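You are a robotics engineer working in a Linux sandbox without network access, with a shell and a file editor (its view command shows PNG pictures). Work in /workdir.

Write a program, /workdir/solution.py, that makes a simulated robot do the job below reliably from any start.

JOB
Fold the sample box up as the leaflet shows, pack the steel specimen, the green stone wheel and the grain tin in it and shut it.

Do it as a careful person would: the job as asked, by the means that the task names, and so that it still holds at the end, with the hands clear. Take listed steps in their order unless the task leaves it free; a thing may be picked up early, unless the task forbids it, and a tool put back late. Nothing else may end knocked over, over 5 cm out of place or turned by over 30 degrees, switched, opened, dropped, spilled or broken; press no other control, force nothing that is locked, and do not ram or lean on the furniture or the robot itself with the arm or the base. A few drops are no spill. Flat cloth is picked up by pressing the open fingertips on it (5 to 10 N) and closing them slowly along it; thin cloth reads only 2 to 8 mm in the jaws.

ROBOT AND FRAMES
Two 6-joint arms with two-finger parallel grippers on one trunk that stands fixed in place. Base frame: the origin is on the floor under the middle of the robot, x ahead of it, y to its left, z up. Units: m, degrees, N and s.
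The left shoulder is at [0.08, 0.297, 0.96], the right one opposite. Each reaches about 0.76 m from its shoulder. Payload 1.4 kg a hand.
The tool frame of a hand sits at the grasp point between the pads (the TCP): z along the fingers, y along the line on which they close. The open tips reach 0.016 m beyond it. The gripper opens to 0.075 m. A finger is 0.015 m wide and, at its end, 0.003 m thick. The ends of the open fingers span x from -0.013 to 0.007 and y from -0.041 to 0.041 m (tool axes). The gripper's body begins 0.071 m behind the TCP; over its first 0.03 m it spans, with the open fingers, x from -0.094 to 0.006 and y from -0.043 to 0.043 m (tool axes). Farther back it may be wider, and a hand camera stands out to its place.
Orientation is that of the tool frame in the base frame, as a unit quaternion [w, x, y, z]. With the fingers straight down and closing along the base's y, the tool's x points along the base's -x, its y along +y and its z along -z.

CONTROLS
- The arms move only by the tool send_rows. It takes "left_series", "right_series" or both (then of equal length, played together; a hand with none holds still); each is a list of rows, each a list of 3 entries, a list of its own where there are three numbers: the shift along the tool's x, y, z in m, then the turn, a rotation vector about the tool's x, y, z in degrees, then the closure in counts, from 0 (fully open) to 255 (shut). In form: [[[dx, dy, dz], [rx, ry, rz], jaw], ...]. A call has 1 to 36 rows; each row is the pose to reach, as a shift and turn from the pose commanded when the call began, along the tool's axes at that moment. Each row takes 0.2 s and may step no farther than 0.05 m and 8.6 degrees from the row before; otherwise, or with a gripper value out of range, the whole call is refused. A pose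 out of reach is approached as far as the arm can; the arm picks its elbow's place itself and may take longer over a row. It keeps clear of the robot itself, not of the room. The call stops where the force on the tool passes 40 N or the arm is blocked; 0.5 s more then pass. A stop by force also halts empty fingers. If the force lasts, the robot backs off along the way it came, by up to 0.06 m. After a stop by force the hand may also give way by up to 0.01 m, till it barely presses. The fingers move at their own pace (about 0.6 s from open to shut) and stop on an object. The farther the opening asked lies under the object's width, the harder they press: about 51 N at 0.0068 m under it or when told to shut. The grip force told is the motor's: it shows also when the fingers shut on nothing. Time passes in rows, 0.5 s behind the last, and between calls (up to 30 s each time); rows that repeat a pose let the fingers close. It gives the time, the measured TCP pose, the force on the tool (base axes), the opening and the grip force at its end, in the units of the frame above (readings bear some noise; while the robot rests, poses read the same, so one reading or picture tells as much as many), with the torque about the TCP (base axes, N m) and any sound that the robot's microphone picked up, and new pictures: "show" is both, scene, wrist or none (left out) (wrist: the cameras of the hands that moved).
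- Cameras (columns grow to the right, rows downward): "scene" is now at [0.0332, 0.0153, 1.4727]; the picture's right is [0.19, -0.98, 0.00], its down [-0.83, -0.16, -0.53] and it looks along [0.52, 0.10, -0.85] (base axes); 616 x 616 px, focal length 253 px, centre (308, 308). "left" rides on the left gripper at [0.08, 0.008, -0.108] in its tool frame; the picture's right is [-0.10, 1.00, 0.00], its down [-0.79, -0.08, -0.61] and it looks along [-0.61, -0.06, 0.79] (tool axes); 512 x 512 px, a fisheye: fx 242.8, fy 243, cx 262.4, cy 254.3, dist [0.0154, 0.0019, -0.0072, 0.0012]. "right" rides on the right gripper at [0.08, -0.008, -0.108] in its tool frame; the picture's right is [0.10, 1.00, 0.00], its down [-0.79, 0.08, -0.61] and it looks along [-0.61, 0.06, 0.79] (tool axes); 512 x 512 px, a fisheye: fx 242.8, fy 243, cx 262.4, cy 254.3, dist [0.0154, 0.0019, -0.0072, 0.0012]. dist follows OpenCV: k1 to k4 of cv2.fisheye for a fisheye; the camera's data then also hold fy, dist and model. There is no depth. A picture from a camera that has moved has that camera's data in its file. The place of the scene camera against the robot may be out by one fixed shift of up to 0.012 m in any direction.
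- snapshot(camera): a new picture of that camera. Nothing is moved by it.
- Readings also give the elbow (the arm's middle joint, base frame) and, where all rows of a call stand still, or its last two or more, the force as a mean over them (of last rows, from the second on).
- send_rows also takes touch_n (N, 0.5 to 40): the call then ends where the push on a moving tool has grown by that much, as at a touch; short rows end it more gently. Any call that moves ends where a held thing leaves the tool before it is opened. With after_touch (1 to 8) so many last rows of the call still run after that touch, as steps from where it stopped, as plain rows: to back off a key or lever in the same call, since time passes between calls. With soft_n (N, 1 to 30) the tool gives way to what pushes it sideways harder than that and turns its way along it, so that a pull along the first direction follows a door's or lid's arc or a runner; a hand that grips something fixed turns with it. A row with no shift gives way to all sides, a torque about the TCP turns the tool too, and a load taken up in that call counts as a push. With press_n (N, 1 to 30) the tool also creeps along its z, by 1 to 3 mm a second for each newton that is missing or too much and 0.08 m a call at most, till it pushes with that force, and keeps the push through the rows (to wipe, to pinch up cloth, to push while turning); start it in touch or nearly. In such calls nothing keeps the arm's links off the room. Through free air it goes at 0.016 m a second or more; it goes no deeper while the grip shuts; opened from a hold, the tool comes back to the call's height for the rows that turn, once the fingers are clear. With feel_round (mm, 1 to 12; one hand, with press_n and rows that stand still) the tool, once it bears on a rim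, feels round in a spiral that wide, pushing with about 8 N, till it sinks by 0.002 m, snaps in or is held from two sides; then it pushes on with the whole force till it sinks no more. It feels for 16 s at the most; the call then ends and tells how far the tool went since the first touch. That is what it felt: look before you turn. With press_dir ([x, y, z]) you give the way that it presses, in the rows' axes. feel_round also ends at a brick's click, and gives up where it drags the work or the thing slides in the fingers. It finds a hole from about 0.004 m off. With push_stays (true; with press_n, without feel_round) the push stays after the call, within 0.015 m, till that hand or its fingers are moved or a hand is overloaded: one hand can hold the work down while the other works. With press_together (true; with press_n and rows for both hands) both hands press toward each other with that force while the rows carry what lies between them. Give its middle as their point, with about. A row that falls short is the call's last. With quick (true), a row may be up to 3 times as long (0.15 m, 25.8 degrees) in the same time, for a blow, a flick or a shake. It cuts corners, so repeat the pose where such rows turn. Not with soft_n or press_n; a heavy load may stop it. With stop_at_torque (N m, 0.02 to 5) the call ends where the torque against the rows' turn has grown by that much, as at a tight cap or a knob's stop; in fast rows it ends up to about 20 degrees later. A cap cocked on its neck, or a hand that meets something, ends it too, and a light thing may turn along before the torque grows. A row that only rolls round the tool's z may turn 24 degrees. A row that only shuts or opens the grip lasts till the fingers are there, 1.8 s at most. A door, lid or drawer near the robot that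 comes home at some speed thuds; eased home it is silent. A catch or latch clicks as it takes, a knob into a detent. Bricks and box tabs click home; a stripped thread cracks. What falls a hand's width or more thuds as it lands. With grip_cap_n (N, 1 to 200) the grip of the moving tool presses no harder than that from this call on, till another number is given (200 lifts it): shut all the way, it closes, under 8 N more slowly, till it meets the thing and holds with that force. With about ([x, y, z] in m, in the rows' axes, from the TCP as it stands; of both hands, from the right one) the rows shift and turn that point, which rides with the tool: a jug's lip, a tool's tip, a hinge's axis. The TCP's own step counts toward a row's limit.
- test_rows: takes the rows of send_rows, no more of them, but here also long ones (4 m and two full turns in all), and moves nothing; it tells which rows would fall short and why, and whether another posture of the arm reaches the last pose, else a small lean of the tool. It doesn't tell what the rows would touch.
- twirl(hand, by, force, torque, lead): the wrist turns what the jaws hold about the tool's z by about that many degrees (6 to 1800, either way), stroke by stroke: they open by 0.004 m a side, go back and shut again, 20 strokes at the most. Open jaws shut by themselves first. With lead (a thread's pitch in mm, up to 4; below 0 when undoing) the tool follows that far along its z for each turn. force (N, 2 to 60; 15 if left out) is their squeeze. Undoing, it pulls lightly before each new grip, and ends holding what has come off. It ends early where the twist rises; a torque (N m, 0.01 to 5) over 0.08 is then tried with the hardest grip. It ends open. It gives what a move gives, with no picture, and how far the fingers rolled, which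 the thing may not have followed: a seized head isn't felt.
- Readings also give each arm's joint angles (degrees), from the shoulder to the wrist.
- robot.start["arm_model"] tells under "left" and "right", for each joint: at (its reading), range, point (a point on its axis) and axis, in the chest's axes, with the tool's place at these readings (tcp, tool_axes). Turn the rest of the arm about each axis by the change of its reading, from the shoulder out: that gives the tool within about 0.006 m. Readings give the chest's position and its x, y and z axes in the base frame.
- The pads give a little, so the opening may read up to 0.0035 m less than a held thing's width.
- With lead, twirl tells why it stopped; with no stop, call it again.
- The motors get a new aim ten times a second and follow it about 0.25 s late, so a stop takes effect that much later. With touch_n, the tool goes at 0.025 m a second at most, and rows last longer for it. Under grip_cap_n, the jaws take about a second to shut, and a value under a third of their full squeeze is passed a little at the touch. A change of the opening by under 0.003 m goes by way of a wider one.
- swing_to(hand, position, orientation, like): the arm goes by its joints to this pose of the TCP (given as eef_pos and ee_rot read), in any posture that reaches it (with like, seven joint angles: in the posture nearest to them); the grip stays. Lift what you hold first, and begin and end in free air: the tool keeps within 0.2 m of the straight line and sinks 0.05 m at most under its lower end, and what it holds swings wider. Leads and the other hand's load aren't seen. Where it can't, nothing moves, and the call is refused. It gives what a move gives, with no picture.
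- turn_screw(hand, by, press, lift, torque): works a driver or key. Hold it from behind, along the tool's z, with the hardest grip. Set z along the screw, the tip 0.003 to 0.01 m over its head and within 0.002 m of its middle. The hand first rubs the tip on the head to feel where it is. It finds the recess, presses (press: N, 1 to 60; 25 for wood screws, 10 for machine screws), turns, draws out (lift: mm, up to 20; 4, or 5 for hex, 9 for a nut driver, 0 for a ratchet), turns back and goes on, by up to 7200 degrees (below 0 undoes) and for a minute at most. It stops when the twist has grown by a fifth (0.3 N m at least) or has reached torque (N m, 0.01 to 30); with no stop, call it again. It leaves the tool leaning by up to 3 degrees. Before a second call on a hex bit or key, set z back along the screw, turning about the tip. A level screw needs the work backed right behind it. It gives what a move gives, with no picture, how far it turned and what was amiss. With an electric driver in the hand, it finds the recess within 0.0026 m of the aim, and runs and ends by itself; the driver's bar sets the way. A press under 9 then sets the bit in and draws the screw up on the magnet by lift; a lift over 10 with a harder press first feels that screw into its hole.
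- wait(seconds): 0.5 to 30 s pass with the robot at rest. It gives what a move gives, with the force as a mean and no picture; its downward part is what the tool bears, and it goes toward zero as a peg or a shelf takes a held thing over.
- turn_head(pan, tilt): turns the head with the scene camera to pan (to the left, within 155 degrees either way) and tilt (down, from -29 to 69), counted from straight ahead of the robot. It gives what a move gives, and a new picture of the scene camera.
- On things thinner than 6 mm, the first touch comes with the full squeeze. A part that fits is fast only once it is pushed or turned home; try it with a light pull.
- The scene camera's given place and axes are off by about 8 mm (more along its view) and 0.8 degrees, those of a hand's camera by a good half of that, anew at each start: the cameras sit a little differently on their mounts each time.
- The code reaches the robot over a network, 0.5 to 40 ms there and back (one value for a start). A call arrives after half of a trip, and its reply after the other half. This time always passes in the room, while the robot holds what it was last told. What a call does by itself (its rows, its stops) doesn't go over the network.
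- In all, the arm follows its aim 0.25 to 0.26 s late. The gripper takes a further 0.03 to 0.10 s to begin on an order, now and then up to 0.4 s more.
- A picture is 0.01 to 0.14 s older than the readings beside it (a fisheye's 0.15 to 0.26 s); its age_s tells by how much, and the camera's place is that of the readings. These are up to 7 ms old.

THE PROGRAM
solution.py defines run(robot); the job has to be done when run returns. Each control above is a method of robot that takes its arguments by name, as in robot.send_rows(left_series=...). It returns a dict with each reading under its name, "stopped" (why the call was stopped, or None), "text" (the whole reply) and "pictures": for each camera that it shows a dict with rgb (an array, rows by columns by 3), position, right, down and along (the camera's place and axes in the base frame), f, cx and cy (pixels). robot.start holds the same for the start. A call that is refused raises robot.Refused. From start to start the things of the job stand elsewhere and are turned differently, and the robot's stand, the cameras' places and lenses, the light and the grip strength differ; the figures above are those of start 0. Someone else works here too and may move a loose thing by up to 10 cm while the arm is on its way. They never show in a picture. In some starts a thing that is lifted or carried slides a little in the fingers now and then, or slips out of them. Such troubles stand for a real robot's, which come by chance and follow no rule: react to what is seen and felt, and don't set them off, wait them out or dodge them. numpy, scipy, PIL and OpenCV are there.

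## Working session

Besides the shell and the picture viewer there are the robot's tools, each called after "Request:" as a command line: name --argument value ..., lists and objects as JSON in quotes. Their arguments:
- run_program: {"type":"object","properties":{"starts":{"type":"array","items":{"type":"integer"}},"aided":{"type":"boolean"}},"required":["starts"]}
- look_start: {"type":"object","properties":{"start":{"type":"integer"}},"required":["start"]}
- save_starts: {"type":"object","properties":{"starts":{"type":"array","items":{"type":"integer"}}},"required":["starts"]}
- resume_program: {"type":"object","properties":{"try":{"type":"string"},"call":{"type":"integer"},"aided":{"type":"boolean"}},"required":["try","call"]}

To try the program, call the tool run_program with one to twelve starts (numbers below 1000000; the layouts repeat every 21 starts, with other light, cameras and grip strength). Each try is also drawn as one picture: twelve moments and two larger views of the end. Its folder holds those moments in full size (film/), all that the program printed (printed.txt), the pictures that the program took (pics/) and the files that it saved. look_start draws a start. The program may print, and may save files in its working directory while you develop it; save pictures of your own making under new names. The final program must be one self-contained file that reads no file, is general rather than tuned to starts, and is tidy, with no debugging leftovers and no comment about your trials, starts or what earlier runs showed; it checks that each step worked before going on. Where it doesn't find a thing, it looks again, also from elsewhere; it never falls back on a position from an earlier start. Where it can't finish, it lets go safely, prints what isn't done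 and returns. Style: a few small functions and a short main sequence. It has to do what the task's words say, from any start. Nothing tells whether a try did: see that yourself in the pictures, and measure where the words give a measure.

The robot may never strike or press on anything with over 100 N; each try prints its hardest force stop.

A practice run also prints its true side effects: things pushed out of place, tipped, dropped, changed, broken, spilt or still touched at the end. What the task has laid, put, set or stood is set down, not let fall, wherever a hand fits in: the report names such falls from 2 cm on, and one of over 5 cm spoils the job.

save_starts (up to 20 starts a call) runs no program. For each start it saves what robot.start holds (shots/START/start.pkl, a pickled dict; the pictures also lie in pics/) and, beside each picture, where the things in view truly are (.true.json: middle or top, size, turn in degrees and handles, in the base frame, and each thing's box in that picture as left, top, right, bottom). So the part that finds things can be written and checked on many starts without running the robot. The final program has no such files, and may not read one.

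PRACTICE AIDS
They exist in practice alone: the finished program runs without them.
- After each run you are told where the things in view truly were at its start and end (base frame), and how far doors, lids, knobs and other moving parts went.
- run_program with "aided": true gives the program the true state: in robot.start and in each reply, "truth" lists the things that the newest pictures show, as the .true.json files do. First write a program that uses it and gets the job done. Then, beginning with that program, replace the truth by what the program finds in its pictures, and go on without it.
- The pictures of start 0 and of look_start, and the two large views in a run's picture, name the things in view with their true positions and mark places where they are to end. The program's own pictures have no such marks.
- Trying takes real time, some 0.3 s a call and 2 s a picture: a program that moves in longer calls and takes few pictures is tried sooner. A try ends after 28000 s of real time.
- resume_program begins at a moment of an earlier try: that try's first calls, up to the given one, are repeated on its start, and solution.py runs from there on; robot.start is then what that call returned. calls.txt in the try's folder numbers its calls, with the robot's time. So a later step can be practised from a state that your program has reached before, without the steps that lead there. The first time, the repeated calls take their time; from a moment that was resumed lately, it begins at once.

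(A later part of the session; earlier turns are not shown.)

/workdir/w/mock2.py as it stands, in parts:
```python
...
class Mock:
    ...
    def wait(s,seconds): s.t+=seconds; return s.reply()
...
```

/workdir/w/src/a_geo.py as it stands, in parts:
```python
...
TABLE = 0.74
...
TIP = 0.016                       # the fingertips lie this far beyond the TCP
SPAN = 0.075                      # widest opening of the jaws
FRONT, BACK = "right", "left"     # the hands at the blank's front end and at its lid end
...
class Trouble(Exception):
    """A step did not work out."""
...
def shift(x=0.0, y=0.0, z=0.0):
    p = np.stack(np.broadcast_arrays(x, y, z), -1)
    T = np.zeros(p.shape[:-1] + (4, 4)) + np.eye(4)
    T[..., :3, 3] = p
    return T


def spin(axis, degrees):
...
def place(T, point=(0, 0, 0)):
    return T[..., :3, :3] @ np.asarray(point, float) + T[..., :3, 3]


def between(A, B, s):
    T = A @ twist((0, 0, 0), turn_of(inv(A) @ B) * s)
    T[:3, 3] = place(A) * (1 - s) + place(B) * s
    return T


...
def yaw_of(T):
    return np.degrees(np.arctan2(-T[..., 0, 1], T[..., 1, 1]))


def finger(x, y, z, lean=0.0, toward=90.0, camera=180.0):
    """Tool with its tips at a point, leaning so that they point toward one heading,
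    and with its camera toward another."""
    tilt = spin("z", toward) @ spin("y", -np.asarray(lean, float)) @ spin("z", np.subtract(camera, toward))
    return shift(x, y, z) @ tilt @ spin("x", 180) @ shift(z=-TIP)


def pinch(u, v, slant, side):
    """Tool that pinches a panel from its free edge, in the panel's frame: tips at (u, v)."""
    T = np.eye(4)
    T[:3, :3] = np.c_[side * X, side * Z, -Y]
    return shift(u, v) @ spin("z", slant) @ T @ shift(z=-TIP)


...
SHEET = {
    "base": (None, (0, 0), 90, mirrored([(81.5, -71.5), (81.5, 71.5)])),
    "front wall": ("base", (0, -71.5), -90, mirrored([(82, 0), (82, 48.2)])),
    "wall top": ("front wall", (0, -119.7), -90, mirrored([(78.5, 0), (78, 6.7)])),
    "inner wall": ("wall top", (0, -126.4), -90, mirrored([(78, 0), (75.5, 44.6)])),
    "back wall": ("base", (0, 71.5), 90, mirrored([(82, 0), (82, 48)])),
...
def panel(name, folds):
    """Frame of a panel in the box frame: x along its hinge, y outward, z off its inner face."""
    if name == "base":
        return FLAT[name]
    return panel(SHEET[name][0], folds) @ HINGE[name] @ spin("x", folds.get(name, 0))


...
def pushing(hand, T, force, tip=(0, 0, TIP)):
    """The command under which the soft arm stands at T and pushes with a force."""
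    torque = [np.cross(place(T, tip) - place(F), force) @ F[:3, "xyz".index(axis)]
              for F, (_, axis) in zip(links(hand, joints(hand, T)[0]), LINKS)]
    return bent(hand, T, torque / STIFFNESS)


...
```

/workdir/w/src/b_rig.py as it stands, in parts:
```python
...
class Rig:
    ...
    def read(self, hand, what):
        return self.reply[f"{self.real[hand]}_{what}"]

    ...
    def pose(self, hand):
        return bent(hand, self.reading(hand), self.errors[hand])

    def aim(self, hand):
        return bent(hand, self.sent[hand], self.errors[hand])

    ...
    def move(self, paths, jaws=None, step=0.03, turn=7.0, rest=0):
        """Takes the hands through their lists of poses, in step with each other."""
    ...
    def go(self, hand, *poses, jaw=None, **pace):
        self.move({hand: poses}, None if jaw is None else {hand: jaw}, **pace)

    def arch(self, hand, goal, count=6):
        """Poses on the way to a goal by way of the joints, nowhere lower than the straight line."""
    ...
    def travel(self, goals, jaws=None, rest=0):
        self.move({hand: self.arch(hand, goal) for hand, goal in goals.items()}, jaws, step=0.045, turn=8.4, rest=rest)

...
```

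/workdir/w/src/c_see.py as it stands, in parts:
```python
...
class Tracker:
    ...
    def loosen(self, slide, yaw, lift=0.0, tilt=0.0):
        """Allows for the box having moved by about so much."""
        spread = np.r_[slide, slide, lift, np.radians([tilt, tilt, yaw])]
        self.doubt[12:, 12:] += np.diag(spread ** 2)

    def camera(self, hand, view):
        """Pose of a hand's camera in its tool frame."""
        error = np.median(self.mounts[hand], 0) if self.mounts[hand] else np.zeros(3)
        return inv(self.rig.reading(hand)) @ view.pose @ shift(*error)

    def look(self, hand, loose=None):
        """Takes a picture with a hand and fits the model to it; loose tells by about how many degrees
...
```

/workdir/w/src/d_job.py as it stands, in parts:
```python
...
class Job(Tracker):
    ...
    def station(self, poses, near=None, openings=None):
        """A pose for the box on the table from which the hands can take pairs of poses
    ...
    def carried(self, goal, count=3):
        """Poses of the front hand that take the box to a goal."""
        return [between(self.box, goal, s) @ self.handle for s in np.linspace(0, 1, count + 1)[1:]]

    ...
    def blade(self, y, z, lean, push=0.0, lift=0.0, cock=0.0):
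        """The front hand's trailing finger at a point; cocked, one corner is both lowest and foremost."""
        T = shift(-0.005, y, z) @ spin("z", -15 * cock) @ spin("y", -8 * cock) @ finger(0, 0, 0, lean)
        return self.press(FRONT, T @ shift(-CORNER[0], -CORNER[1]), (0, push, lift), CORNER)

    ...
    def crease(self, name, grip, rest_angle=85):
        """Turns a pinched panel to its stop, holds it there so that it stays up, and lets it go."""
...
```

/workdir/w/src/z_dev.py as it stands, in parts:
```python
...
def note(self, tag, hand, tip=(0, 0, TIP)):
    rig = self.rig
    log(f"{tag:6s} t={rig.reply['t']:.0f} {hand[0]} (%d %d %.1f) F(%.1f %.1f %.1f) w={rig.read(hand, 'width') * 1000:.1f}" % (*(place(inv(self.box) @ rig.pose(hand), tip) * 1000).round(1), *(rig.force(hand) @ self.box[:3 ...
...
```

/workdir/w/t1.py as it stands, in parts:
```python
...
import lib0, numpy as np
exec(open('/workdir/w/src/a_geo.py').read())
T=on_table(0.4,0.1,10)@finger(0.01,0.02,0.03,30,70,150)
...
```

```bash
cd /workdir/w; cat src/d_job.py src/z_dev.py src/y_main.py; cat mk.sh o.sh
```

```text
# ---------------------------------------------------------------- where to work

class Room:
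    def __init__(self, edge, leaflet, end):
        self.edge, self.leaflet, self.end = edge, leaflet, end

    def to_leaflet(self, points):
        height = points[..., 2] - TABLE
        return np.where(height > 0.32, 1.0, self.leaflet + 0.3 * height - points[..., 0])


PARKED = {FRONT: finger(0.30, -0.40, 0.95, camera=180), BACK: finger(0.30, 0.40, 0.95, camera=180)}
ENOUGH = 22
CORNER = (0.007, -SPAN / 2, TIP)     # of the front hand's trailing finger


class Job(Tracker):
    def __init__(self, rig, room, box):
        super().__init__(rig, box)
        self.room = room
        self.handle = None        # pose of the front hand in the box frame while it holds the box

    def lookouts(self, hand, count):
        """Unlike poses from which a hand's camera sees much of the flat blank."""
        rng, n = np.random.default_rng(0), 2500
        middle = place(self.box, (0, 0.06, 0))
        poses = finger(*rng.uniform((0.25, middle[1] - 0.3, 0.82, 0, 0, 0),
                                    (0.5, middle[1] + 0.3, 0.9, 50, 360, 360), (n, 6)).T)
        rim = apply(inv(poses @ shift(0.08, 0, -0.108) @ spin("y", -25)), apply(self.box, corners({})))
        good = ((rim[..., 2] > 0.7 * norm(rim, axis=-1)) & (norm(rim, axis=-1) < 0.4)).mean(-1)
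        good[slack(hand, poses, self.room, SPAN, PARKED[OTHER[hand]]) < 25] = 0
        poses = poses[np.argsort(-good)[:120]]
        q = joints(hand, poses)[0] * (1, 1, 1, 1, 1, 0.5)
        chosen = [0]
        while len(chosen) < count:
            chosen.append(np.argmax(norm(q[:, None] - q[chosen], axis=-1).min(1)))
        return poses[sorted(chosen, key=lambda i: q[i, 5])]

    def calibrate(self, hand):
        """Learns the errors of an arm's joints from views of the blank."""
        fits = 0
        for pose in self.lookouts(hand, 5):
            self.rig.travel({hand: pose}, {hand: SPAN}, rest=1)
            fits += self.look(hand) is not None
        self.rig.travel({hand: PARKED[hand]})
        if fits < 2:
            raise Trouble("the blank could not be measured")

    def station(self, poses, near=None, openings=None):
        """A pose for the box on the table from which the hands can take pairs of poses
        (front hand, back hand; box frame), and not far from where it is."""
        near = self.box if near is None else near
        x, y, yaw = (g.ravel() for g in np.meshgrid(
            np.arange(0.26, 0.5, 0.015), np.arange(-0.28, 0.22, 0.03), np.arange(-35, 50, 7.0)))
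        boxes = on_table(*(np.r_[g, now] for g, now in ((x, near[0, 3]), (y, near[1, 3]), (yaw, yaw_of(near)))))
        rim = apply(boxes, corners(self.folds))
        score = 1000 * np.min([self.room.to_leaflet(rim).min(-1), self.room.end - rim[..., 1].max(-1) + 0.03,
                               place(boxes, (0, 0.04, 0))[:, 0] - self.room.edge - 0.02], 0)
        for front, back, *rest in poses:
            solid = not rest or rest[0]
            live = score > 0
            A = None if front is None else boxes[live] @ front
            for hand, T, other in ((FRONT, A, None), (BACK, None if back is None else boxes[live] @ back, A)):
                if T is not None:
                    score[live] = np.minimum(score[live], slack(hand, T, self.room, other=other if solid else None,
                                                                solid=solid))
        cost = 40 * norm(place(boxes) - place(near), axis=-1) + 0.1 * abs(yaw_of(boxes) - yaw_of(near))
        best = np.argmax(np.minimum(score, ENOUGH) - cost)
        log("station", place(boxes[best])[:2], yaw_of(boxes[best]).round(), "slack", score[best].round())
        if score[best] <= 0:
            raise Trouble("no room to work on the box")
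        return boxes[best]

    # ------------------------------------------------------------ holding the box

    def hold_pose(self, x, y, z, busy):
        """A way for the back hand's shut fingers to press on a point of the box, clear of the front hand."""
        lean, toward, camera = (g.ravel() for g in np.meshgrid((0, 12, 24), range(0, 360, 30), range(0, 360, 30)))
        ways = self.box @ finger(x, y, z, lean, toward, camera)
        score = np.min([slack(BACK, shift(z=up) @ ways, self.room, other=self.box @ T)
                        for T in busy for up in (0, 0.06)], 0)
        best = np.argmax(np.minimum(score, 35) - 0.1 * lean - 0.02 * abs(joints(BACK, ways)[0][:, 5]))
        log("hold", lean[best], toward[best], camera[best], "slack", score[best].round())
        return ways[best]

    def press(self, hand, T, force, tip=(0, 0, TIP)):
        """Command for a pose and a force that are given in the box frame."""
        return pushing(hand, self.box @ T, self.box[:3, :3] @ force, tip)

    def carried(self, goal, count=3):
        """Poses of the front hand that take the box to a goal."""
        return [between(self.box, goal, s) @ self.handle for s in np.linspace(0, 1, count + 1)[1:]]

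    def carry(self, goal, back=None):
        """Slides the box to a goal, its front a little off the table."""
        way = [shift(z=0.012) @ T for T in self.carried(goal)]
        paths = {FRONT: [shift(z=0.012) @ self.rig.aim(FRONT), *way, goal @ self.handle]}
        if back is not None:
            paths[BACK] = self.rig.arch(BACK, back, 5)
        self.rig.move(paths, step=0.035, turn=8)
        self.box = goal

    def blade(self, y, z, lean, push=0.0, lift=0.0, cock=0.0):
        """The front hand's trailing finger at a point; cocked, one corner is both lowest and foremost."""
        T = shift(-0.005, y, z) @ spin("z", -15 * cock) @ spin("y", -8 * cock) @ finger(0, 0, 0, lean)
        return self.press(FRONT, T @ shift(-CORNER[0], -CORNER[1]), (0, push, lift), CORNER)

    def lift_edge(self, angles, push=5.0):
        """Presses a corner of the finger against the inner wall's cut edge and takes that through some angles."""
        rig, blade, edge, tip = self.rig, self.blade, -0.171, CORNER

        def raised(angle):
            c, s, spring = np.cos(np.radians(angle)), np.sin(np.radians(angle)), min(1.2, angle / 10)
            return blade(edge + 0.091 * (1 - c), floor + 0.091 * s, 12, push * c + spring * s, spring * c - push * s, 1)

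        rig.go(FRONT, blade(edge - 0.01, 0.012, 12, cock=1), blade(edge - 0.009, 0, 12, 0, -3, 1), step=0.02)
        floor = place(inv(self.box) @ rig.pose(FRONT), CORNER)[2]
        rig.go(FRONT, blade(edge, floor, 12, 3, -3.5, 1), blade(edge, floor, 12, push + 1.5, -3.5, 1), step=0.008)
        self.note("push", FRONT, tip)
        rig.go(FRONT, *map(raised, angles), step=0.012)
        self.note("top", FRONT, tip)
        last = min(angles[-1], 14)
        rig.go(FRONT, *map(raised, np.linspace(angles[-1], last, 4)), blade(edge - 0.015, 0.0016 * last, 12, cock=1), step=0.012)
        self.note("off", FRONT, tip)

    def bend_up(self):
        """A small lift leaves the inner wall just off the table, so that the finger catches it for a big one."""
        self.lift_edge([6])
        self.lift_edge([6, 12, 18, 24, 30, 36])
        self.rig.go(FRONT, self.blade(-0.196, 0.025, 50), rest=1)
        self.loosen(0.003, 1)
        self.look(FRONT, {"front wall": 4, "wall top": 2, "inner wall": 2})
        return panel("far tab", self.folds)[2, 3] > 0.009

    def take_handle(self):
        """Gets a finger under the flat inner wall, and pinches it."""
        rig, blade, edge, tip = self.rig, self.blade, -0.171, CORNER
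        hold = self.hold_pose(0, 0.05, CARD, [finger(0, -0.06, 0.04, 15), finger(0, -0.12, 0.03, 55)])
        rig.travel({BACK: shift(z=0.05) @ hold, FRONT: blade(edge - 0.025, 0.05, 12, cock=1)}, {BACK: 0, FRONT: SPAN})
        rig.go(BACK, hold, pushing(BACK, hold, -14 * Z), step=0.02)
        self.loosen(0.002, 0.5)
        self.look(FRONT)
        if not any(self.bend_up() for _ in range(5)):
            raise Trouble("the inner wall does not come up")
        rig.go(FRONT, blade(edge - 0.012, 0.01, 50), blade(edge - 0.01, 0.002, 50, 0, -1.5), step=0.01)
        floor = place(inv(self.box) @ rig.pose(FRONT), CORNER)[2]
        self.note("down", FRONT, tip)
        rig.go(FRONT, blade(edge - 0.008, floor + 0.001, 50), blade(edge + 0.018, floor + 0.002, 54, 0.5), step=0.007)
        self.note("under", FRONT, tip)
        self.folds.update({"front wall": 0.01, "wall top": 18, "inner wall": 18})
        self.handle = shift(z=-0.002) @ panel("inner wall", self.folds) @ pinch(-0.012, 0.018, -8, 1)
        rig.go(FRONT, self.box @ self.handle @ shift(y=SPAN / 2 - 0.003), step=0.012)
        self.note("in", FRONT, tip)
        rig.go(FRONT, self.box @ self.handle, jaw=0, step=0.013, rest=2)
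        self.note("pinch", FRONT)
        if rig.read(FRONT, "width") < 0.001:
            raise Trouble("the inner wall is not in the fingers")
        self.look(FRONT, {"front wall": 4, "wall top": 8, "inner wall": 8})
        self.handle = inv(self.box) @ rig.aim(FRONT)
        rig.go(BACK, hold, shift(z=0.08) @ hold)
        self.note("free", FRONT)

    # ------------------------------------------------------------ folding

    def crease(self, name, grip, rest_angle=85):
        """Turns a pinched panel to its stop, holds it there so that it stays up, and lets it go."""
        rig = self.rig
        def at(angle):
            return self.box @ panel(name, {**self.folds, name: angle}) @ grip
        start = self.folds.get(name, 0)
        rig.go(BACK, *(shift(z=-0.002) @ at(a) for a in np.linspace(start, 157, 9)[1:]), turn=8)
        self.note("stop", BACK)
        rig.wait(5)
        self.note("held", BACK)
        rig.go(BACK, *(at(a) for a in np.linspace(157, rest_angle, 5)[1:]), turn=8)
        self.folds[name] = rest_angle
        rig.go(BACK, at(rest_angle), at(rest_angle), at(rest_angle) @ shift(z=-0.05), jaw=0.025)
        self.note("free", BACK)
        self.loosen(0.005, 2, 0.001, 0.5)
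        self.look(BACK, {name: 10})

    def fold_flat_panel(self, name, grip, lifted):
        """Lifts the box so that the back hand can pinch a panel that lies flat, and folds that up."""
        rig, first, length = self.rig, 46, SHEET[name][3][1][1] / 1000
        def at(angle):
            return panel(name, {**self.folds, name: angle}) @ grip
        low, high = lifted(0.03), lifted(0.03 + 0.7 * length)
        gape = shift(y=0.022 * np.sign((low @ at(first))[2, 1]))
        far_off = low @ at(first) @ gape @ shift(z=-0.06)
        begin = self.station([(high @ self.handle, far_off), (low @ self.handle, low @ at(first))])
        end = self.station([(self.handle, at(a), a <= 140) for a in (90, 120, 140, 157)]
                           + [(None, at(85) @ shift(z=-0.05))], begin)
        rig.travel({BACK: shift(z=0.08) @ begin @ far_off}, {BACK: 0.07})
        self.carry(begin)
        rig.move({FRONT: [begin @ high @ self.handle], BACK: [begin @ far_off]})
        self.box = begin @ high
        self.loosen(0.006, 2, 0.006, 2)
        self.look(BACK)
        seen = self.box @ inv(high)
        rig.go(BACK, seen @ low @ at(first) @ gape, step=0.02)
        self.note("gape", BACK)
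        rig.move({FRONT: [begin @ low @ self.handle], BACK: [seen @ low @ at(first)]}, {BACK: 0}, step=0.009, rest=2)
        self.note("pinch", BACK)
        if rig.read(BACK, "width") < 0.001:
            raise Trouble(f"the {name} is not in the fingers")
        off = inv(begin) @ seen
        off = shift(*place(off)[:2]) @ spin("z", yaw_of(off))
        self.placed = end
        way = [(between(begin @ low, end, s), first + (80 - first) * s) for s in (0.33, 0.67, 1)]
        rig.move({FRONT: [box @ self.handle for box, _ in way], BACK: [box @ off @ at(a) for box, a in way]})
        self.box, self.folds[name] = end @ off, 80
        self.crease(name, grip)

    def fold_side(self, name):
        s = 1 if name.startswith("far") else -1
        def nose_up(height):
            return shift(y=0.29) @ spin("x", -np.degrees(height / 0.29)) @ shift(y=-0.29)
        self.fold_flat_panel(name, pinch(0.022 * s, 0.024, 28 * s, -s), nose_up)

    def fold_ear(self, name):
        rig = self.rig
        up = 1 if name in ("far front ear", "near back ear") else -1
        grip = pinch(up * -0.002, 0.033, up * 90, 1 if "front" in name else -1)
        def at(angle):
            return panel(name, {**self.folds, name: angle}) @ grip
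        above = at(0) @ shift(z=-0.04)
        goal = self.station([(self.handle, at(a), a <= 140) for a in (0, 50, 100, 140, 157)]
                            + [(self.handle, above), (None, at(85) @ shift(z=-0.04))])
        rig.go(BACK, shift(z=0.02) @ rig.aim(BACK))
        self.carry(goal, shift(z=0.015) @ goal @ above)
        rig.go(BACK, goal @ above, jaw=0.04)
        self.loosen(0.005, 2, 0.001, 0.5)
        self.look(BACK, {name: 4, SHEET[name][0]: 6})
        rig.go(BACK, self.box @ at(0), step=0.02)
        rig.go(BACK, self.box @ at(0), jaw=0, rest=2)
        self.note("pinch", BACK)
        if rig.read(BACK, "width") < 0.001:
            raise Trouble(f"the {name} is not in the fingers")
        self.crease(name, grip)


# ---------------------------------------------------------------- development only
import pickle, glob, os, builtins, traceback, copy
np.set_printoptions(suppress=True, precision=3, linewidth=200)
_out = open('out.txt', 'w')
def log(*a): builtins.print(*a, file=_out, flush=True)
TRUTH = {}; SEEN = {}
SHORT = {'far side':'S','near side':'s','far front ear':'Ef','near front ear':'ef','far back ear':'Eb','near back ear':'eb','front wall':'F','wall top':'T','inner wall':'I','back wall':'B','lid':'lid','flap':'flap','far wing':'W','near wing':'w'}
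class Spy:
    def __init__(s, robot): s._r = robot; s.start = robot.start; s.Refused = robot.Refused; s.n = 0; s.absorb(robot.start)
    def absorb(s, r):
        for t in r.get('truth', []) or []: TRUTH[t['name']] = t
        for k, v in r.items():
            if 'sound' in k or 'heard' in k: log('   SOUND', k, v)
    def __getattr__(s, name):
        def f(**k):
            r = getattr(s._r, name)(**k); s.n += 1; s.absorb(r); return r
        return f
def true_box(rig):
    t = TRUTH['sample box']; return rig.glass @ on_table(t['centre'][0], t['centre'][1], t['yaw']) @ rig.glass @ (spin('z', 180) if rig.glass[1, 1] < 0 else np.eye(4))
def true_folds(rig):
    far, near = ('right', 'left') if rig.glass[1, 1] > 0 else ('left', 'right')
    names = {n: 'sample box ' + n.replace('far', far).replace('near', near).replace('wing', 'lid wing').replace('flap', 'lid flap') for n in SHORT}
    return {n: TRUTH[k]['now'] for n, k in names.items() if k in TRUTH}
LAST = {}
def truth_text(self):
    if 'sample box' not in TRUTH: return ''
    t = TRUTH['sample box']; D = inv(self.box) @ self.__dict__.get('bias', np.eye(4)) @ true_box(self.rig)
    s = " box(%d %d) y%d z%d t%s " % (*(place(D)[:2] * 1000).round(), round(yaw_of(D)), round((t['centre'][2] - 0.741) * 1000), t['tilt'])
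    for n, a in true_folds(self.rig).items():
        if abs(a - LAST.get(n, 0)) > 0.8 + 0.02 * abs(a): s += f"{SHORT[n]}={a:.0f} "; LAST[n] = a
    return s
def note(self, tag, hand, tip=(0, 0, TIP)):
    rig = self.rig
    log(f"{tag:6s} t={rig.reply['t']:.0f} {hand[0]} (%d %d %.1f) F(%.1f %.1f %.1f) w={rig.read(hand, 'width') * 1000:.1f}" % (*(place(inv(self.box) @ rig.pose(hand), tip) * 1000).round(1), *(rig.force(hand) @ self.box[:3, :3])) + truth_text(self))
Job.note = note
def debug(self, hand, view, scene, mean, p, hands, found, missed):
    img = view.shot['rgb'].copy()
    for q, cols in ((mean, ((255, 255, 0),) * 2), (p, ((255, 0, 0), (0, 0, 255)))):
        _, _, px, _, oc = visible_edges(view, scene(q), hands)
        for x, o in zip(px, oc): cv2.circle(img, (int(x[0] * 8 + .5), int(x[1] * 8 + .5)), 7, cols[int(o)], -1, cv2.LINE_AA, 3)
    tag = f"{self.rig.robot.n:03d}"
    cv2.imwrite(f"fit_{tag}.jpg", img[..., ::-1])
    pickle.dump(dict(shot=view.shot, hand=hand, job={k: v for k, v in self.__dict__.items() if k not in ('rig', 'room')}, rig={k: v for k, v in self.rig.__dict__.items() if k != 'robot'}, truth=TRUTH, loose=self.last_loose), open(f'look_{tag}.pkl', 'wb'))
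    tf = true_folds(self.rig)
    self.said = f"look{tag} {hand[0]} {found.sum():.0f}/{missed.sum():.0f} d(%d %d %d|%.0f %.0f %.0f) " % (*(p[12:15] * 1000).round(), *np.degrees(p[15:18])) + ' '.join(f"{SHORT[n]}:{a:.0f}/{tf.get(n, np.nan):.0f}" for n, a in zip(CREASES, p[24:]) if n in (self.last_loose or {}) or abs(a - tf.get(n, a)) > 4)
Tracker.debug = debug
_look = Tracker.look
def dev_look(self, hand, loose=None, *a, **k):
    self.last_loose = loose
    if not getattr(self.rig.robot._r, 'real', True): self.rig.picture(hand); return dict.fromkeys(PANELS, 1.0)
    r = _look(self, hand, loose, *a, **k)
    log(self.said + ('' if r is not None else ' FAILED') + truth_text(self))
    return r
Tracker.look = dev_look
def staged(robot, begin, stages):
    spy = Spy(robot); rig = Rig(spy); first = 0
    try:
        if robot.start['t'] > 0:
            for f in sorted(glob.glob('/workdir/runs/*/stage_*.pkl'), key=os.path.getmtime)[::-1]:
                c = pickle.load(open(f, 'rb'))
                if abs(c['t'] - robot.start['t']) < 0.06 and np.allclose(c['pos'], robot.start['left_eef_pos'], atol=0.001): break
            else: raise SystemExit('no checkpoint')
            first = [n for n, _ in stages].index(c['name']); spy.n = c['n']; rig.__dict__.update(c['rig']); TRUTH.update({**c['truth'], **TRUTH})
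            job = Job(rig, Room.__new__(Room), None); job.room.__dict__.update(c['room']); job.__dict__.update(c['job'])
        else: job = begin(rig)
        for name, f in stages[first:]:
            if getattr(robot, 'real', True): rig.wait(0.5)
            pickle.dump(dict(name=name, n=spy.n, t=rig.reply['t'], pos=rig.reply['left_eef_pos'], truth=TRUTH, room=job.room.__dict__, rig={k: v for k, v in rig.__dict__.items() if k not in ('robot', 'reply')}, job={k: v for k, v in job.__dict__.items() if k not in ('rig', 'room')}), open(f'stage_{spy.n:03d}.pkl', 'wb'))
            log(f'==== {name} (call {spy.n})'); f(job)
    except Trouble as e:
        log('TROUBLE', e, [l.split(', ', 1)[1] for l in traceback.format_exc().splitlines() if l.startswith('  File')][2:]); rig.picture('scene')
    except Exception:
        log(traceback.format_exc())
def begin(rig):
    t = TRUTH['sample box']
    if abs(t['yaw']) > 90: rig.mirror()
    box = true_box(rig); x = box[0, 3]
    rig.travel(PARKED)
    log('box', place(box), yaw_of(box))
    return Job(rig, Room(x - 0.2, x + 0.2, 0.44), box)
def calib(job):
    job.calibrate(FRONT); job.calibrate(BACK)
    job.bias = job.box @ inv(true_box(job.rig)); log('errors', job.errors.round(1).tolist(), [len(m) for m in job.mounts.values()])
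STAGES = [('calib', calib), ('handle', lambda j: j.take_handle())]
STAGES += [(n, lambda j, n=n: j.fold_side(n)) for n in ('far side', 'near side')]
STAGES += [(n, lambda j, n=n: j.fold_ear(n)) for n in ('near front ear', 'far front ear', 'far back ear', 'near back ear')]
STAGES += [('end', lambda j: j.rig.picture('scene'))]
def run(robot): staged(robot, begin, STAGES)
#!/bin/bash
cd /workdir/w/src; cat a_geo.py b_rig.py $(ls c_*.py 2>/dev/null) d_job.py z_dev.py y_main.py ${1:+../x/$1.py} > /workdir/solution.py
#!/bin/bash
for d in $(ls -d /workdir/runs/* | tail -${1:-1}); do echo "## $d"; cat $d/out.txt | cut -c1-${2:-200}; done
```

```bash
cd /workdir; ls runs | tail -5; cat runs/035_start18/out.txt; ls runs/035_start18; cat w/mock2.py; cat w/S.py; cat w/mont.py
```

```text
031_start18
032_start18
033_start18
034_start18
035_start18
==== handle (call 26)
hold 12 270 180 slack 41.0
look029 r 114/0 d(0 1 0|0 0 0)  box(0 -1) y0 z0 t0 
push   t=56 r (-6 -167 -0.5) F(0.4 -6.6 3.5) w=75.0 box(0 0) y0 z0 t0 
top    t=57 r (-6 -168 5.6) F(-0.9 -2.7 -0.6) w=75.0 box(0 0) y0 z0 t0 F=2 
off    t=59 r (-5 -185 7.5) F(-0.5 0.6 0.1) w=75.0 box(0 0) y0 z0 t0 F=1 T=1 
push   t=62 r (-5 -167 -0.6) F(-0.6 -6.7 2.1) w=75.0 box(0 0) y0 z0 t0 
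top    t=64 r (-4 -152 49.2) F(0.5 -3.5 -0.3) w=75.0 box(0 0) y0 z0 t0 F=21 T=11 I=10 
off    t=66 r (-4 -184 21.0) F(0.7 -0.5 0.8) w=75.0 box(0 0) y0 z0 t0 F=5 T=1 I=1 
look039 r 260/10 d(-2 -1 0|0 0 0) F:5/5 T:1/1 I:1/1 box(2 1) y0 z0 t0 
down   t=69 r (-3 -185 0.6) F(-0.6 -0.2 1.5) w=75.0 box(2 1) y0 z0 t0 
under  t=71 r (-3 -155 2.8) F(2.2 -1.2 -0.9) w=75.0 box(2 1) y0 z0 t0 F=6 
in     t=72 r (1 -147 5.3) F(0.6 -1.0 -1.9) w=75.0 box(2 1) y0 z0 t0 F=10 T=2 
pinch  t=73 r (11 -136 20.1) F(-1.2 0.9 1.4) w=2.0 box(3 2) y1 z0 t0 F=11 T=11 I=12 
look044 r 221/53 d(0 0 0|0 0 0) F:2/11 T:21/11 I:21/12 box(3 2) y1 z0 t0 
free   t=75 r (9 -136 20.4) F(-1.6 -0.1 2.3) w=2.0 box(3 2) y1 z0 t0 
==== far side (call 46)
station [0.305 0.02 ] 28.0 slack 23.0
station [ 0.38 -0.04] 7.0 slack 25.0
look050 l 122/31 d(6 -3 -18|-3 -1 0) F:3/13 T:21/10 I:21/10 B:0/6 lid:0/5 box(-3 7) y-1 z46 t16 Eb=1 eb=1 F=13 T=10 I=10 B=6 lid=5 
gape   t=84 l (87 -24 3.9) F(2.1 -0.1 1.5) w=69.4 box(-8 0) y-1 z35 t19 S=-6 Eb=12 F=18 T=7 I=6 B=10 lid=8 W=1 
pinch  t=86 l (96 -23 -15.1) F(-0.4 0.1 0.4) w=0.3 box(-4 5) y-1 z16 t9 S=-1 Eb=5 F=15 T=9 I=9 B=5 lid=4 
TROUBLE the far side is not in the fingers ['line 732, in fold_side', 'line 719, in fold_flat_panel']
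calls.txt
film
film.png
fit_029.jpg
fit_039.jpg
fit_044.jpg
fit_050.jpg
look_029.pkl
look_039.pkl
look_044.pkl
look_050.pkl
out.txt
pics
printed.txt
solution.py
stage_026.pkl
stage_046.pkl
"""offline dry run: perfect arms"""
import sys,pickle,runpy,os,numpy as np
sys.path.insert(0,'/workdir/w')
from truth import truth
os.chdir('/tmp'); S=runpy.run_path('/workdir/solution.py'); globals().update({k:S[k] for k in 'twist Rotation slack Room norm place inv turn_of joints'.split()})
class Mock:
    real=False
    class Refused(Exception): pass
    def __init__(s,n):
        s.start=pickle.load(open(f'/workdir/shots/{n}/start.pkl','rb')); s.start['truth']=list(truth(n).values())
        q=lambda h:s.start[h+'_ee_rot']
        s.T={h:twist(s.start[h+'_eef_pos'],Rotation.from_quat(q(h)[1:]+q(h)[:1]).as_rotvec()) for h in ('left','right')}; s.w={h:0.075 for h in s.T}; s.t=0; s.n=0
    def reply(s):
        r=dict(s.start); r['t']=s.t; s.n+=1
        for h in s.T:
            q=Rotation.from_matrix(s.T[h][:3,:3]).as_quat(); r[h+'_eef_pos']=list(s.T[h][:3,3]); r[h+'_ee_rot']=[q[3],*q[:3]]; r[h+'_width']=max(s.w[h],0.0022)
        return r
    def send_rows(s,left_series=None,right_series=None,**k):
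        R={h:x for h,x in (('left',left_series),('right',right_series)) if x}; T0=dict(s.T); P={h:[] for h in s.T}
        n=len(next(iter(R.values()))); assert n<=36
        for i in range(n):
            for h in R:
                p,rv,j=R[h][i]; T=T0[h]@twist(p,np.radians(rv)); D=inv(s.T[h])@T; assert norm(place(D))<=0.05 and np.degrees(norm(turn_of(D)))<=8.6
                s.T[h]=T; s.w[h]=0.075*(1-j/255)
            for h in P: P[h].append(s.T[h])
        s.t+=0.2*n+0.5
        for h in R:
            T=np.array(P[h]); m=slack(h,T,None,s.w[h],solid=False); o=slack(h,T,None,s.w[h],other=np.array(P['left' if h=='right' else 'right']),solid=False)
            if m.min()<6: S['log']('  MOCK call',s.n+1,h,'slack',m.min().round(),'row',m.argmin(),'of',n,joints(h,T[m.argmin()])[0].round(),place(T[m.argmin()]))
            elif o.min()<6: S['log']('  MOCK call',s.n+1,h,'other',o.min().round(),'row',o.argmin(),'of',n)
        return s.reply()
    def wait(s,seconds): s.t+=seconds; return s.reply()
    def snapshot(s,camera): return s.reply()
m=Mock(int(sys.argv[1])); S['run'](m)
for l in open('/tmp/out.txt'):
    if len(sys.argv)>2 or ' t=' not in l: print(l.rstrip()[:200])
print('mock time',round(m.t),'calls',m.n)
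import os,pickle,glob,time
src=''.join(open('/workdir/w/src/'+f).read() for f in sorted(os.listdir('/workdir/w/src')) if f[0] in 'abcd' and f.endswith('.py'))
log=print
exec(compile(src,'src','exec'))
np.set_printoptions(suppress=True,precision=2,linewidth=200)
from PIL import Image
def frames_of(folds): return np.stack(np.broadcast_arrays(*[panel(n,folds) for n in PANELS]),-3)
def draw(view,frames,hands,img=None,col=(255,0,0),col2=(0,0,255)):
    img=view.shot['rgb'].copy() if img is None else img
    _,_,px,nr,oc=visible_edges(view,frames,hands)
    for p,o in zip(px,oc): cv2.circle(img,(int(p[0]*8+.5),int(p[1]*8+.5)),7,col2 if o else col,-1,cv2.LINE_AA,3)
    return img
import sys,glob
from PIL import Image, ImageDraw
def mont(files,out='/workdir/w/a.png',cols=3,size=512,crop=None):
    rows=(len(files)+cols-1)//cols
    im=Image.new('RGB',(cols*size,rows*size))
    for i,f in enumerate(files):
        a=Image.open(f)
        if 'scene' in f and crop: a=a.crop(crop)
        a=a.resize((size,size),Image.LANCZOS)
        if 'left' in f or 'right' in f: a=a.rotate(180)
        ImageDraw.Draw(a).text((4,4),f.split('/')[-1],fill=(255,255,0))
        im.paste(a,((i%cols)*size,(i//cols)*size))
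    im.save(out)
if __name__=='__main__':
    run=sorted(glob.glob('/workdir/runs/%s*'%sys.argv[1]))[-1]
    fs=sorted(glob.glob(run+'/pics/*.png'))
    fs=[f for f in fs if '/000_' not in f]
    kw=dict(a.split('=') for a in sys.argv[2:])
    if 'cam' in kw: fs=[f for f in fs if any(c in f for c in kw['cam'].split(','))]
    if 'sel' in kw: fs=eval('fs[%s]'%kw['sel'])
    print([f.split('/')[-1][:-4] for f in fs])
    mont(fs,cols=int(kw.get('cols',3)),size=int(kw.get('size',512)),crop=eval(kw.get('crop','(170,130,450,410)')))
```

View /workdir/w/leaf.png

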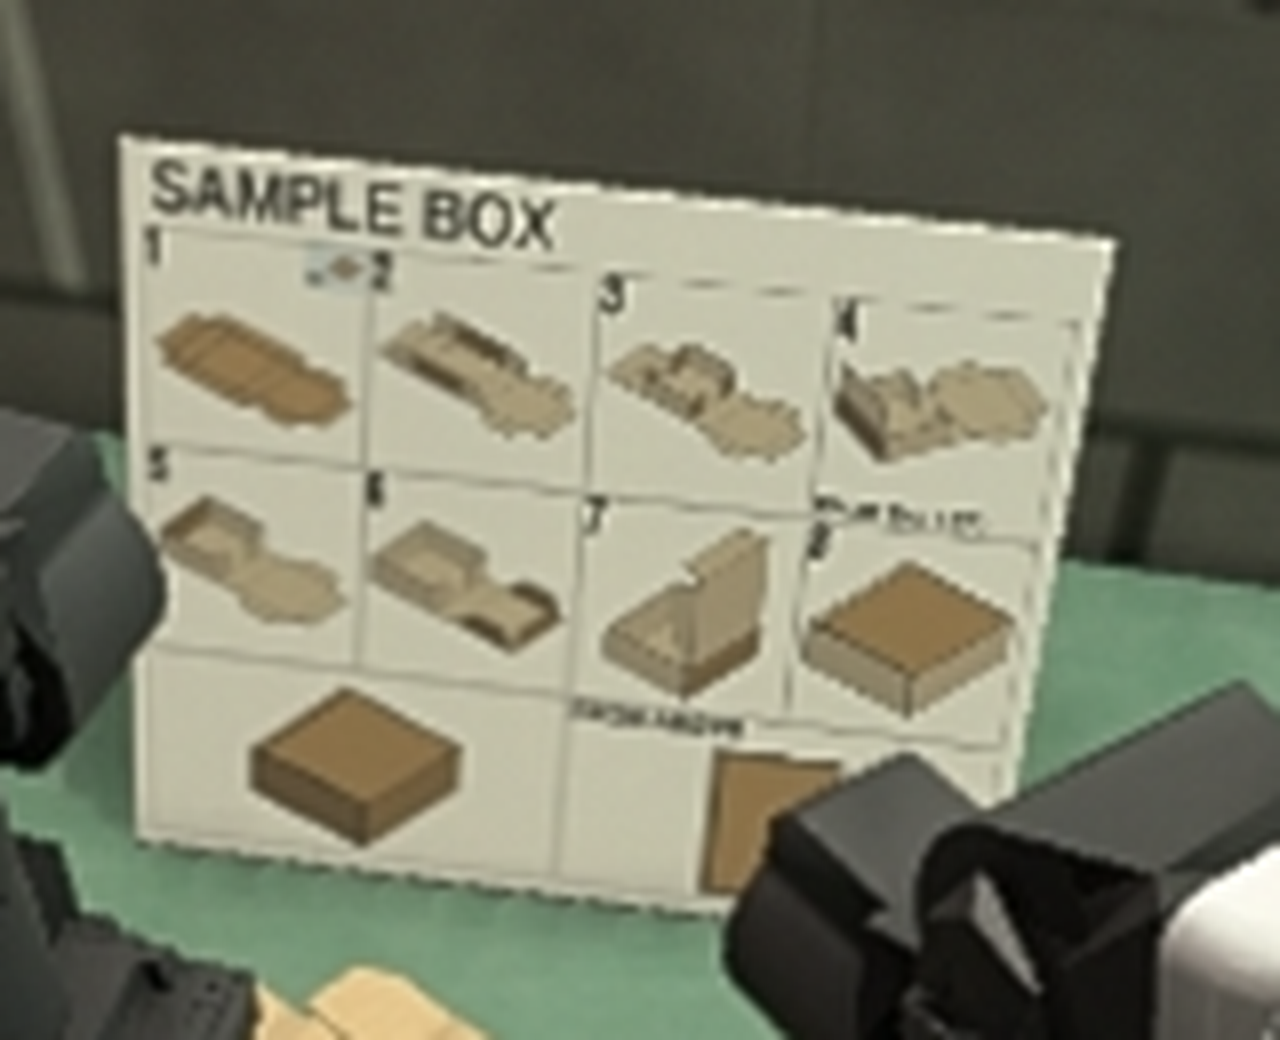

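View /workdir/start0/pics/000_scene.png

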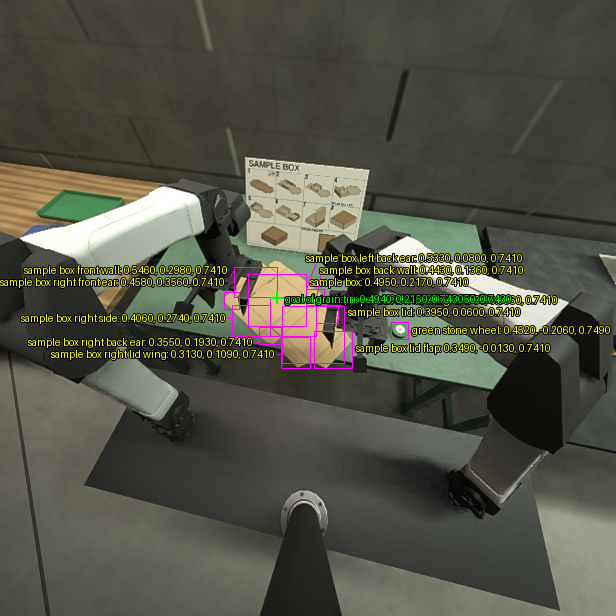

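```bash
cd /workdir; python3 -c "
from PIL import Image
a=[Image.open('runs/035_start18/'+f) for f in ('fit_044.jpg','fit_050.jpg')]
im=Image.new('RGB',(1400,700))
for i,x in enumerate(a): im.paste(x.resize((700,700),Image.LANCZOS).rotate(180),(700*i,0))
im.save('w/a.png')"; ls runs/035_start18/film; cat runs/035_start18/calls.txt | tail -12 | cut -c1-200
```

```text
00_46s.png
01_52s.png
02_52s.png
03_59s.png
04_66s.png
05_71s.png
06_71s.png
07_76s.png
08_81s.png
09_86s.png
10_86s.png
11_86s.png
42 71.5 s send_rows
43 73.0 s send_rows
44 73.1 s snapshot
45 74.8 s send_rows
46 75.8 s wait
47 78.9 s send_rows
48 81.0 s send_rows
49 82.3 s send_rows
50 82.3 s snapshot
51 83.8 s send_rows
52 85.9 s send_rows
53 85.9 s snapshot
```

View /workdir/w/a.png

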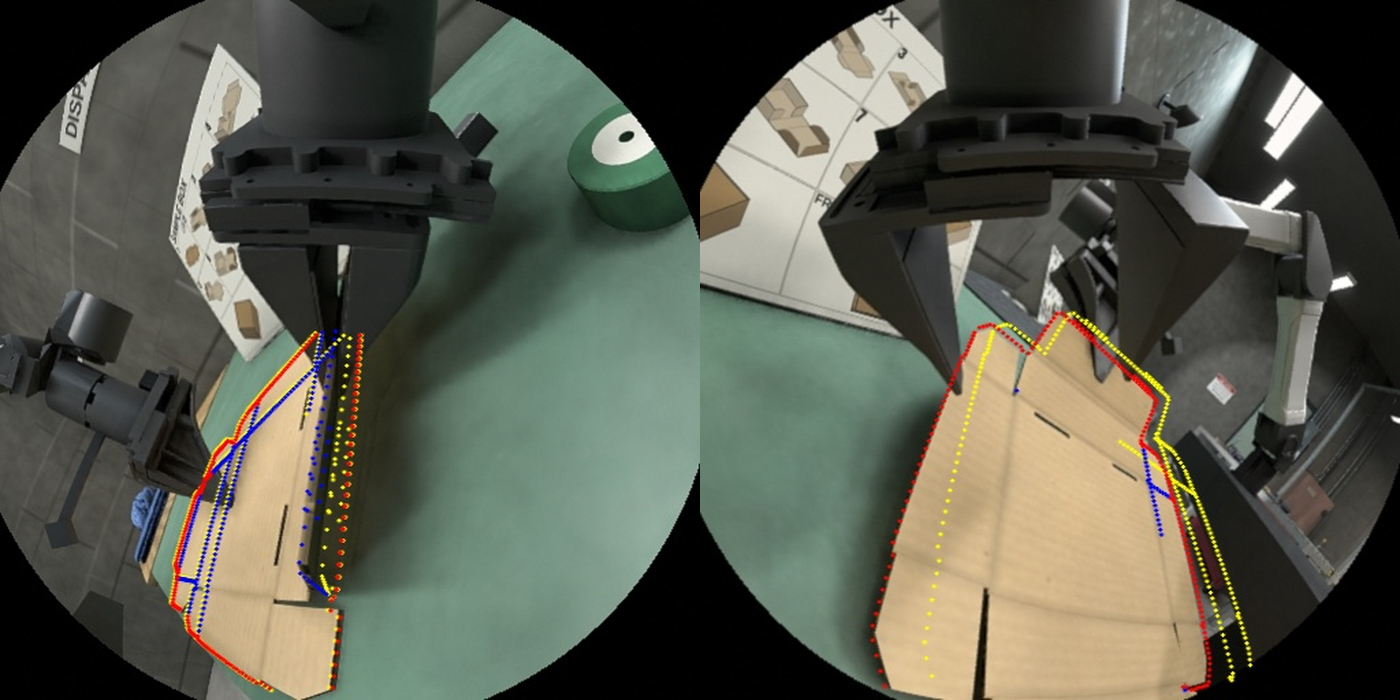

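View /workdir/runs/035_start18/film.png

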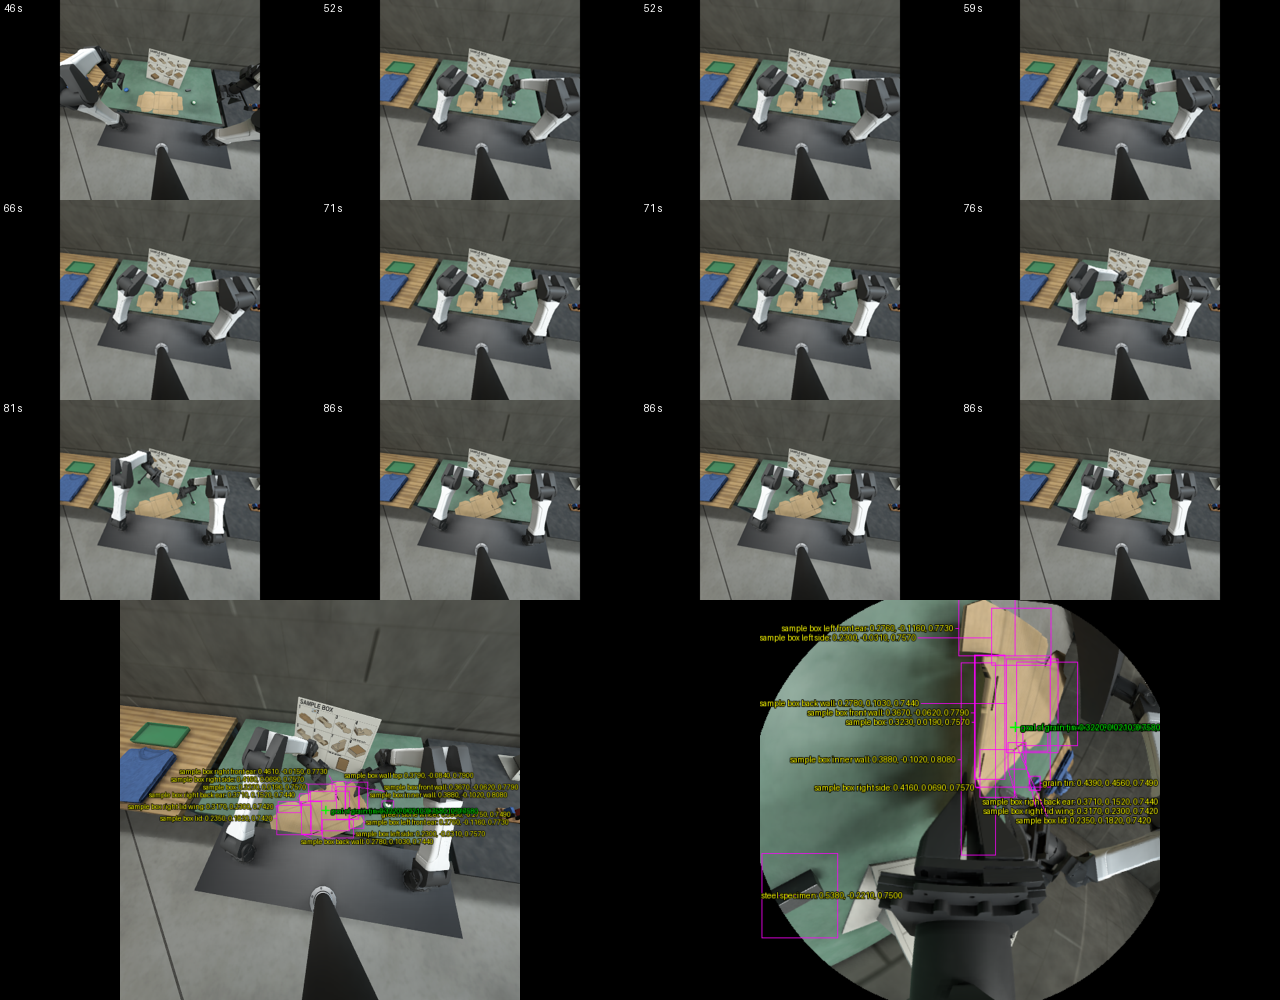

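```bash
cd /workdir/w; python3 - <<'E'
import re
p='src/a_geo.py'; s=open(p).read()
s=s.replace('''def finger(x, y, z''','''def planar(T):
    return shift(T[0, 3], T[1, 3]) @ spin("z", yaw_of(T))


def finger(x, y, z''',1)
open(p,'w').write(s)
p='src/c_see.py'; s=open(p).read()
s=s.replace('''    def camera(self, hand, view):''','''    def lies_at(self, box, slide=0.005, yaw=2):
        """Notes that the box lies on the table at about this pose."""
        self.box = shift(z=TABLE) @ planar(box)
        self.doubt[14:17] = self.doubt[:, 14:17] = 0
        self.loosen(slide, yaw, 0.0007, 0.2)

    def camera(self, hand, view):''',1)
open(p,'w').write(s)
p='src/d_job.py'; s=open(p).read()
a=s.index('    def carried('); b=s.index('    def blade(')
s=s[:a]+'''    def holding(self, box):
        """Command of the front hand that keeps the box down on the table at a pose."""
        return pushing(FRONT, box @ self.handle, -3.5 * Z)

    def carry(self, goal, back=None, end=None):
        """Slides the box to a goal, its front a little off the table."""
        way = [shift(z=0.01) @ between(self.box, goal, s) @ self.handle for s in np.linspace(0, 1, 4)]
        paths = {FRONT: [*way, self.holding(goal) if end is None else end]}
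        if back is not None:
            paths[BACK] = self.rig.arch(BACK, back, 5)
        self.rig.move(paths, step=0.035, turn=8)
        self.follow()

    def follow(self):
        self.lies_at(self.rig.pose(FRONT) @ inv(self.handle))

    def look_held(self, loose):
        """Looks at the box that the front hand holds on the table, and learns how it is held."""
        found = self.look(BACK, loose)
        if found:
            self.handle = planar(inv(self.box) @ self.rig.pose(FRONT) @ inv(self.handle)) @ self.handle
        return found

'''+s[b:]
a=s.index('        self.folds.update({"front wall": 0.01'); b=s.index('    # ------------------------------------------------------------ folding')
s=s[:a]+'''        self.folds.update({"front wall": 1, "wall top": 17, "inner wall": 17})
        self.handle = panel("inner wall", self.folds) @ pinch(-0.012, 0.018, -8, 1)
        rig.go(FRONT, self.box @ shift(z=-0.002) @ self.handle @ shift(y=SPAN / 2 - 0.003), step=0.012)
        self.note("in", FRONT, tip)
        rig.go(FRONT, self.box @ self.handle, jaw=0, step=0.013, rest=1)
        rig.go(FRONT, self.holding(self.box), rest=1)
        self.note("pinch", FRONT)
        if rig.read(FRONT, "width") < 0.001:
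            raise Trouble("the inner wall is not in the fingers")
        self.handle = planar(inv(self.box) @ rig.pose(FRONT) @ inv(self.handle)) @ self.handle
        rig.go(BACK, hold, shift(z=0.08) @ hold)
        self.note("free", FRONT)

'''+s[b:]
a=s.index('    def crease(')
s=s[:a]+'''    def crease(self, name, grip, rest_angle=85):
        """Turns a pinched panel to its stop, holds it there so that it stays up, and lets it go."""
        rig = self.rig
        def at(angle):
            return self.box @ panel(name, {**self.folds, name: angle}) @ grip
        start = self.folds.get(name, 0)
        rig.go(BACK, *(shift(z=-0.004) @ at(a) for a in np.linspace(start, 157, 9)[1:]), turn=8)
        self.note("stop", BACK)
        rig.wait(5)
        self.note("held", BACK)
        rig.go(BACK, *(at(a) for a in np.linspace(157, rest_angle, 5)[1:]), turn=8)
        self.folds[name] = rest_angle
        rig.go(BACK, at(rest_angle), at(rest_angle), at(rest_angle) @ shift(z=-0.05), jaw=0.025)
        self.note("free", BACK)
        self.follow()
        self.look_held({name: 10})

    def fold_flat_panel(self, name, grip, lift, hang, sag):
        """Lifts the box so that the back hand can pinch a panel that lies flat, and folds that up.
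        While the front hand is lifted by one transform, the box hangs at another, its creases sagging."""
        rig, first, flat = self.rig, 46, dict(self.folds)
        def at(angle):
            return panel(name, {**self.folds, name: angle}) @ grip
        def scoop():
            tips = (0, 0, TIP)
            return shift(*(place(at(self.folds[name]), tips) - place(at(first), tips))) @ at(first)
        end_poses = [(self.handle, at(a), a <= 140) for a in (90, 120, 140, 157)] + [(None, at(85) @ shift(z=-0.05))]
        self.folds.update(sag)
        far_off = hang @ scoop() @ shift(z=-0.06)
        begin = self.station([(lift @ self.handle, T) for T in (far_off, hang @ scoop(), hang @ at(first))])
        end = self.station(end_poses, begin)
        rig.travel({BACK: shift(z=0.06) @ begin @ far_off}, {BACK: 0.062})
        self.carry(begin, begin @ far_off, begin @ lift @ self.handle)
        self.box = begin @ hang
        self.loosen(0.005, 2, 0.006, 2)
        self.look(BACK, dict.fromkeys(sag, 3))
        rig.go(BACK, self.box @ scoop() @ shift(z=-0.04), self.box @ scoop(), step=0.02)
        self.note("gape", BACK)
        rig.go(BACK, self.box @ at(first), jaw=0, step=0.007, rest=2)
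        self.note("pinch", BACK)
        if rig.read(BACK, "width") < 0.001:
            raise Trouble(f"the {name} is not in the fingers")
        hung, goal = self.box, end @ planar(inv(begin @ hang) @ self.box)
        self.folds = flat
        shares = (0.33, 0.67, 1)
        rig.move({FRONT: [*(between(begin @ lift, end, s) @ self.handle for s in shares[:-1]), self.holding(end)],
                  BACK: [between(hung, goal, s) @ at(first + (75 - first) * s) for s in shares]})
        self.note("down", BACK)
        self.lies_at(goal)
        self.folds[name] = 75
        self.crease(name, grip)

    def fold_side(self, name):
        s = 1 if name.startswith("far") else -1
        lift = shift(y=0.29) @ spin("x", -10) @ shift(y=-0.29)
        sag = {"back wall": 5.5, "lid": 4.5, "front wall": 8, "wall top": 12, "inner wall": 12}
        self.fold_flat_panel(name, pinch(0.022 * s, 0.024, 28 * s, -s), lift, shift(z=0.031) @ spin("x", -12.5), sag)

    def fold_ear(self, name):
        rig = self.rig
        up = 1 if name in ("far front ear", "near back ear") else -1
        grip = pinch(up * -0.002, 0.033, up * 90, 1 if "front" in name else -1)
        def at(angle):
            return panel(name, {**self.folds, name: angle}) @ grip
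        above = at(0) @ shift(z=-0.04)
        goal = self.station([(self.handle, at(a), a <= 140) for a in (0, 50, 100, 140, 157)]
                            + [(self.handle, above), (None, at(85) @ shift(z=-0.04))])
        rig.go(BACK, shift(z=0.02) @ rig.aim(BACK))
        self.carry(goal, shift(z=0.015) @ goal @ above)
        rig.go(BACK, goal @ above, jaw=0.04)
        self.look_held({name: 4, SHEET[name][0]: 6})
        rig.go(BACK, self.box @ at(0), step=0.02)
        rig.go(BACK, self.box @ at(0), jaw=0, rest=2)
        self.note("pinch", BACK)
        if rig.read(BACK, "width") < 0.001:
            raise Trouble(f"the {name} is not in the fingers")
        self.crease(name, grip)
'''
open(p,'w').write(s)
E
./mk.sh; python3 mock2.py 18
```

```text
box [0.359 0.009 0.74 ] 5.0
==== calib (call 1)
errors [[0.0, 0.0, 0.0, 0.0, 0.0, 0.0], [0.0, 0.0, 0.0, 0.0, 0.0, 0.0]] [0, 0]
==== handle (call 23)
hold 12 240 180 slack 36.0
TROUBLE the inner wall does not come up ['line 678, in take_handle']
mock time 122 calls 77
```

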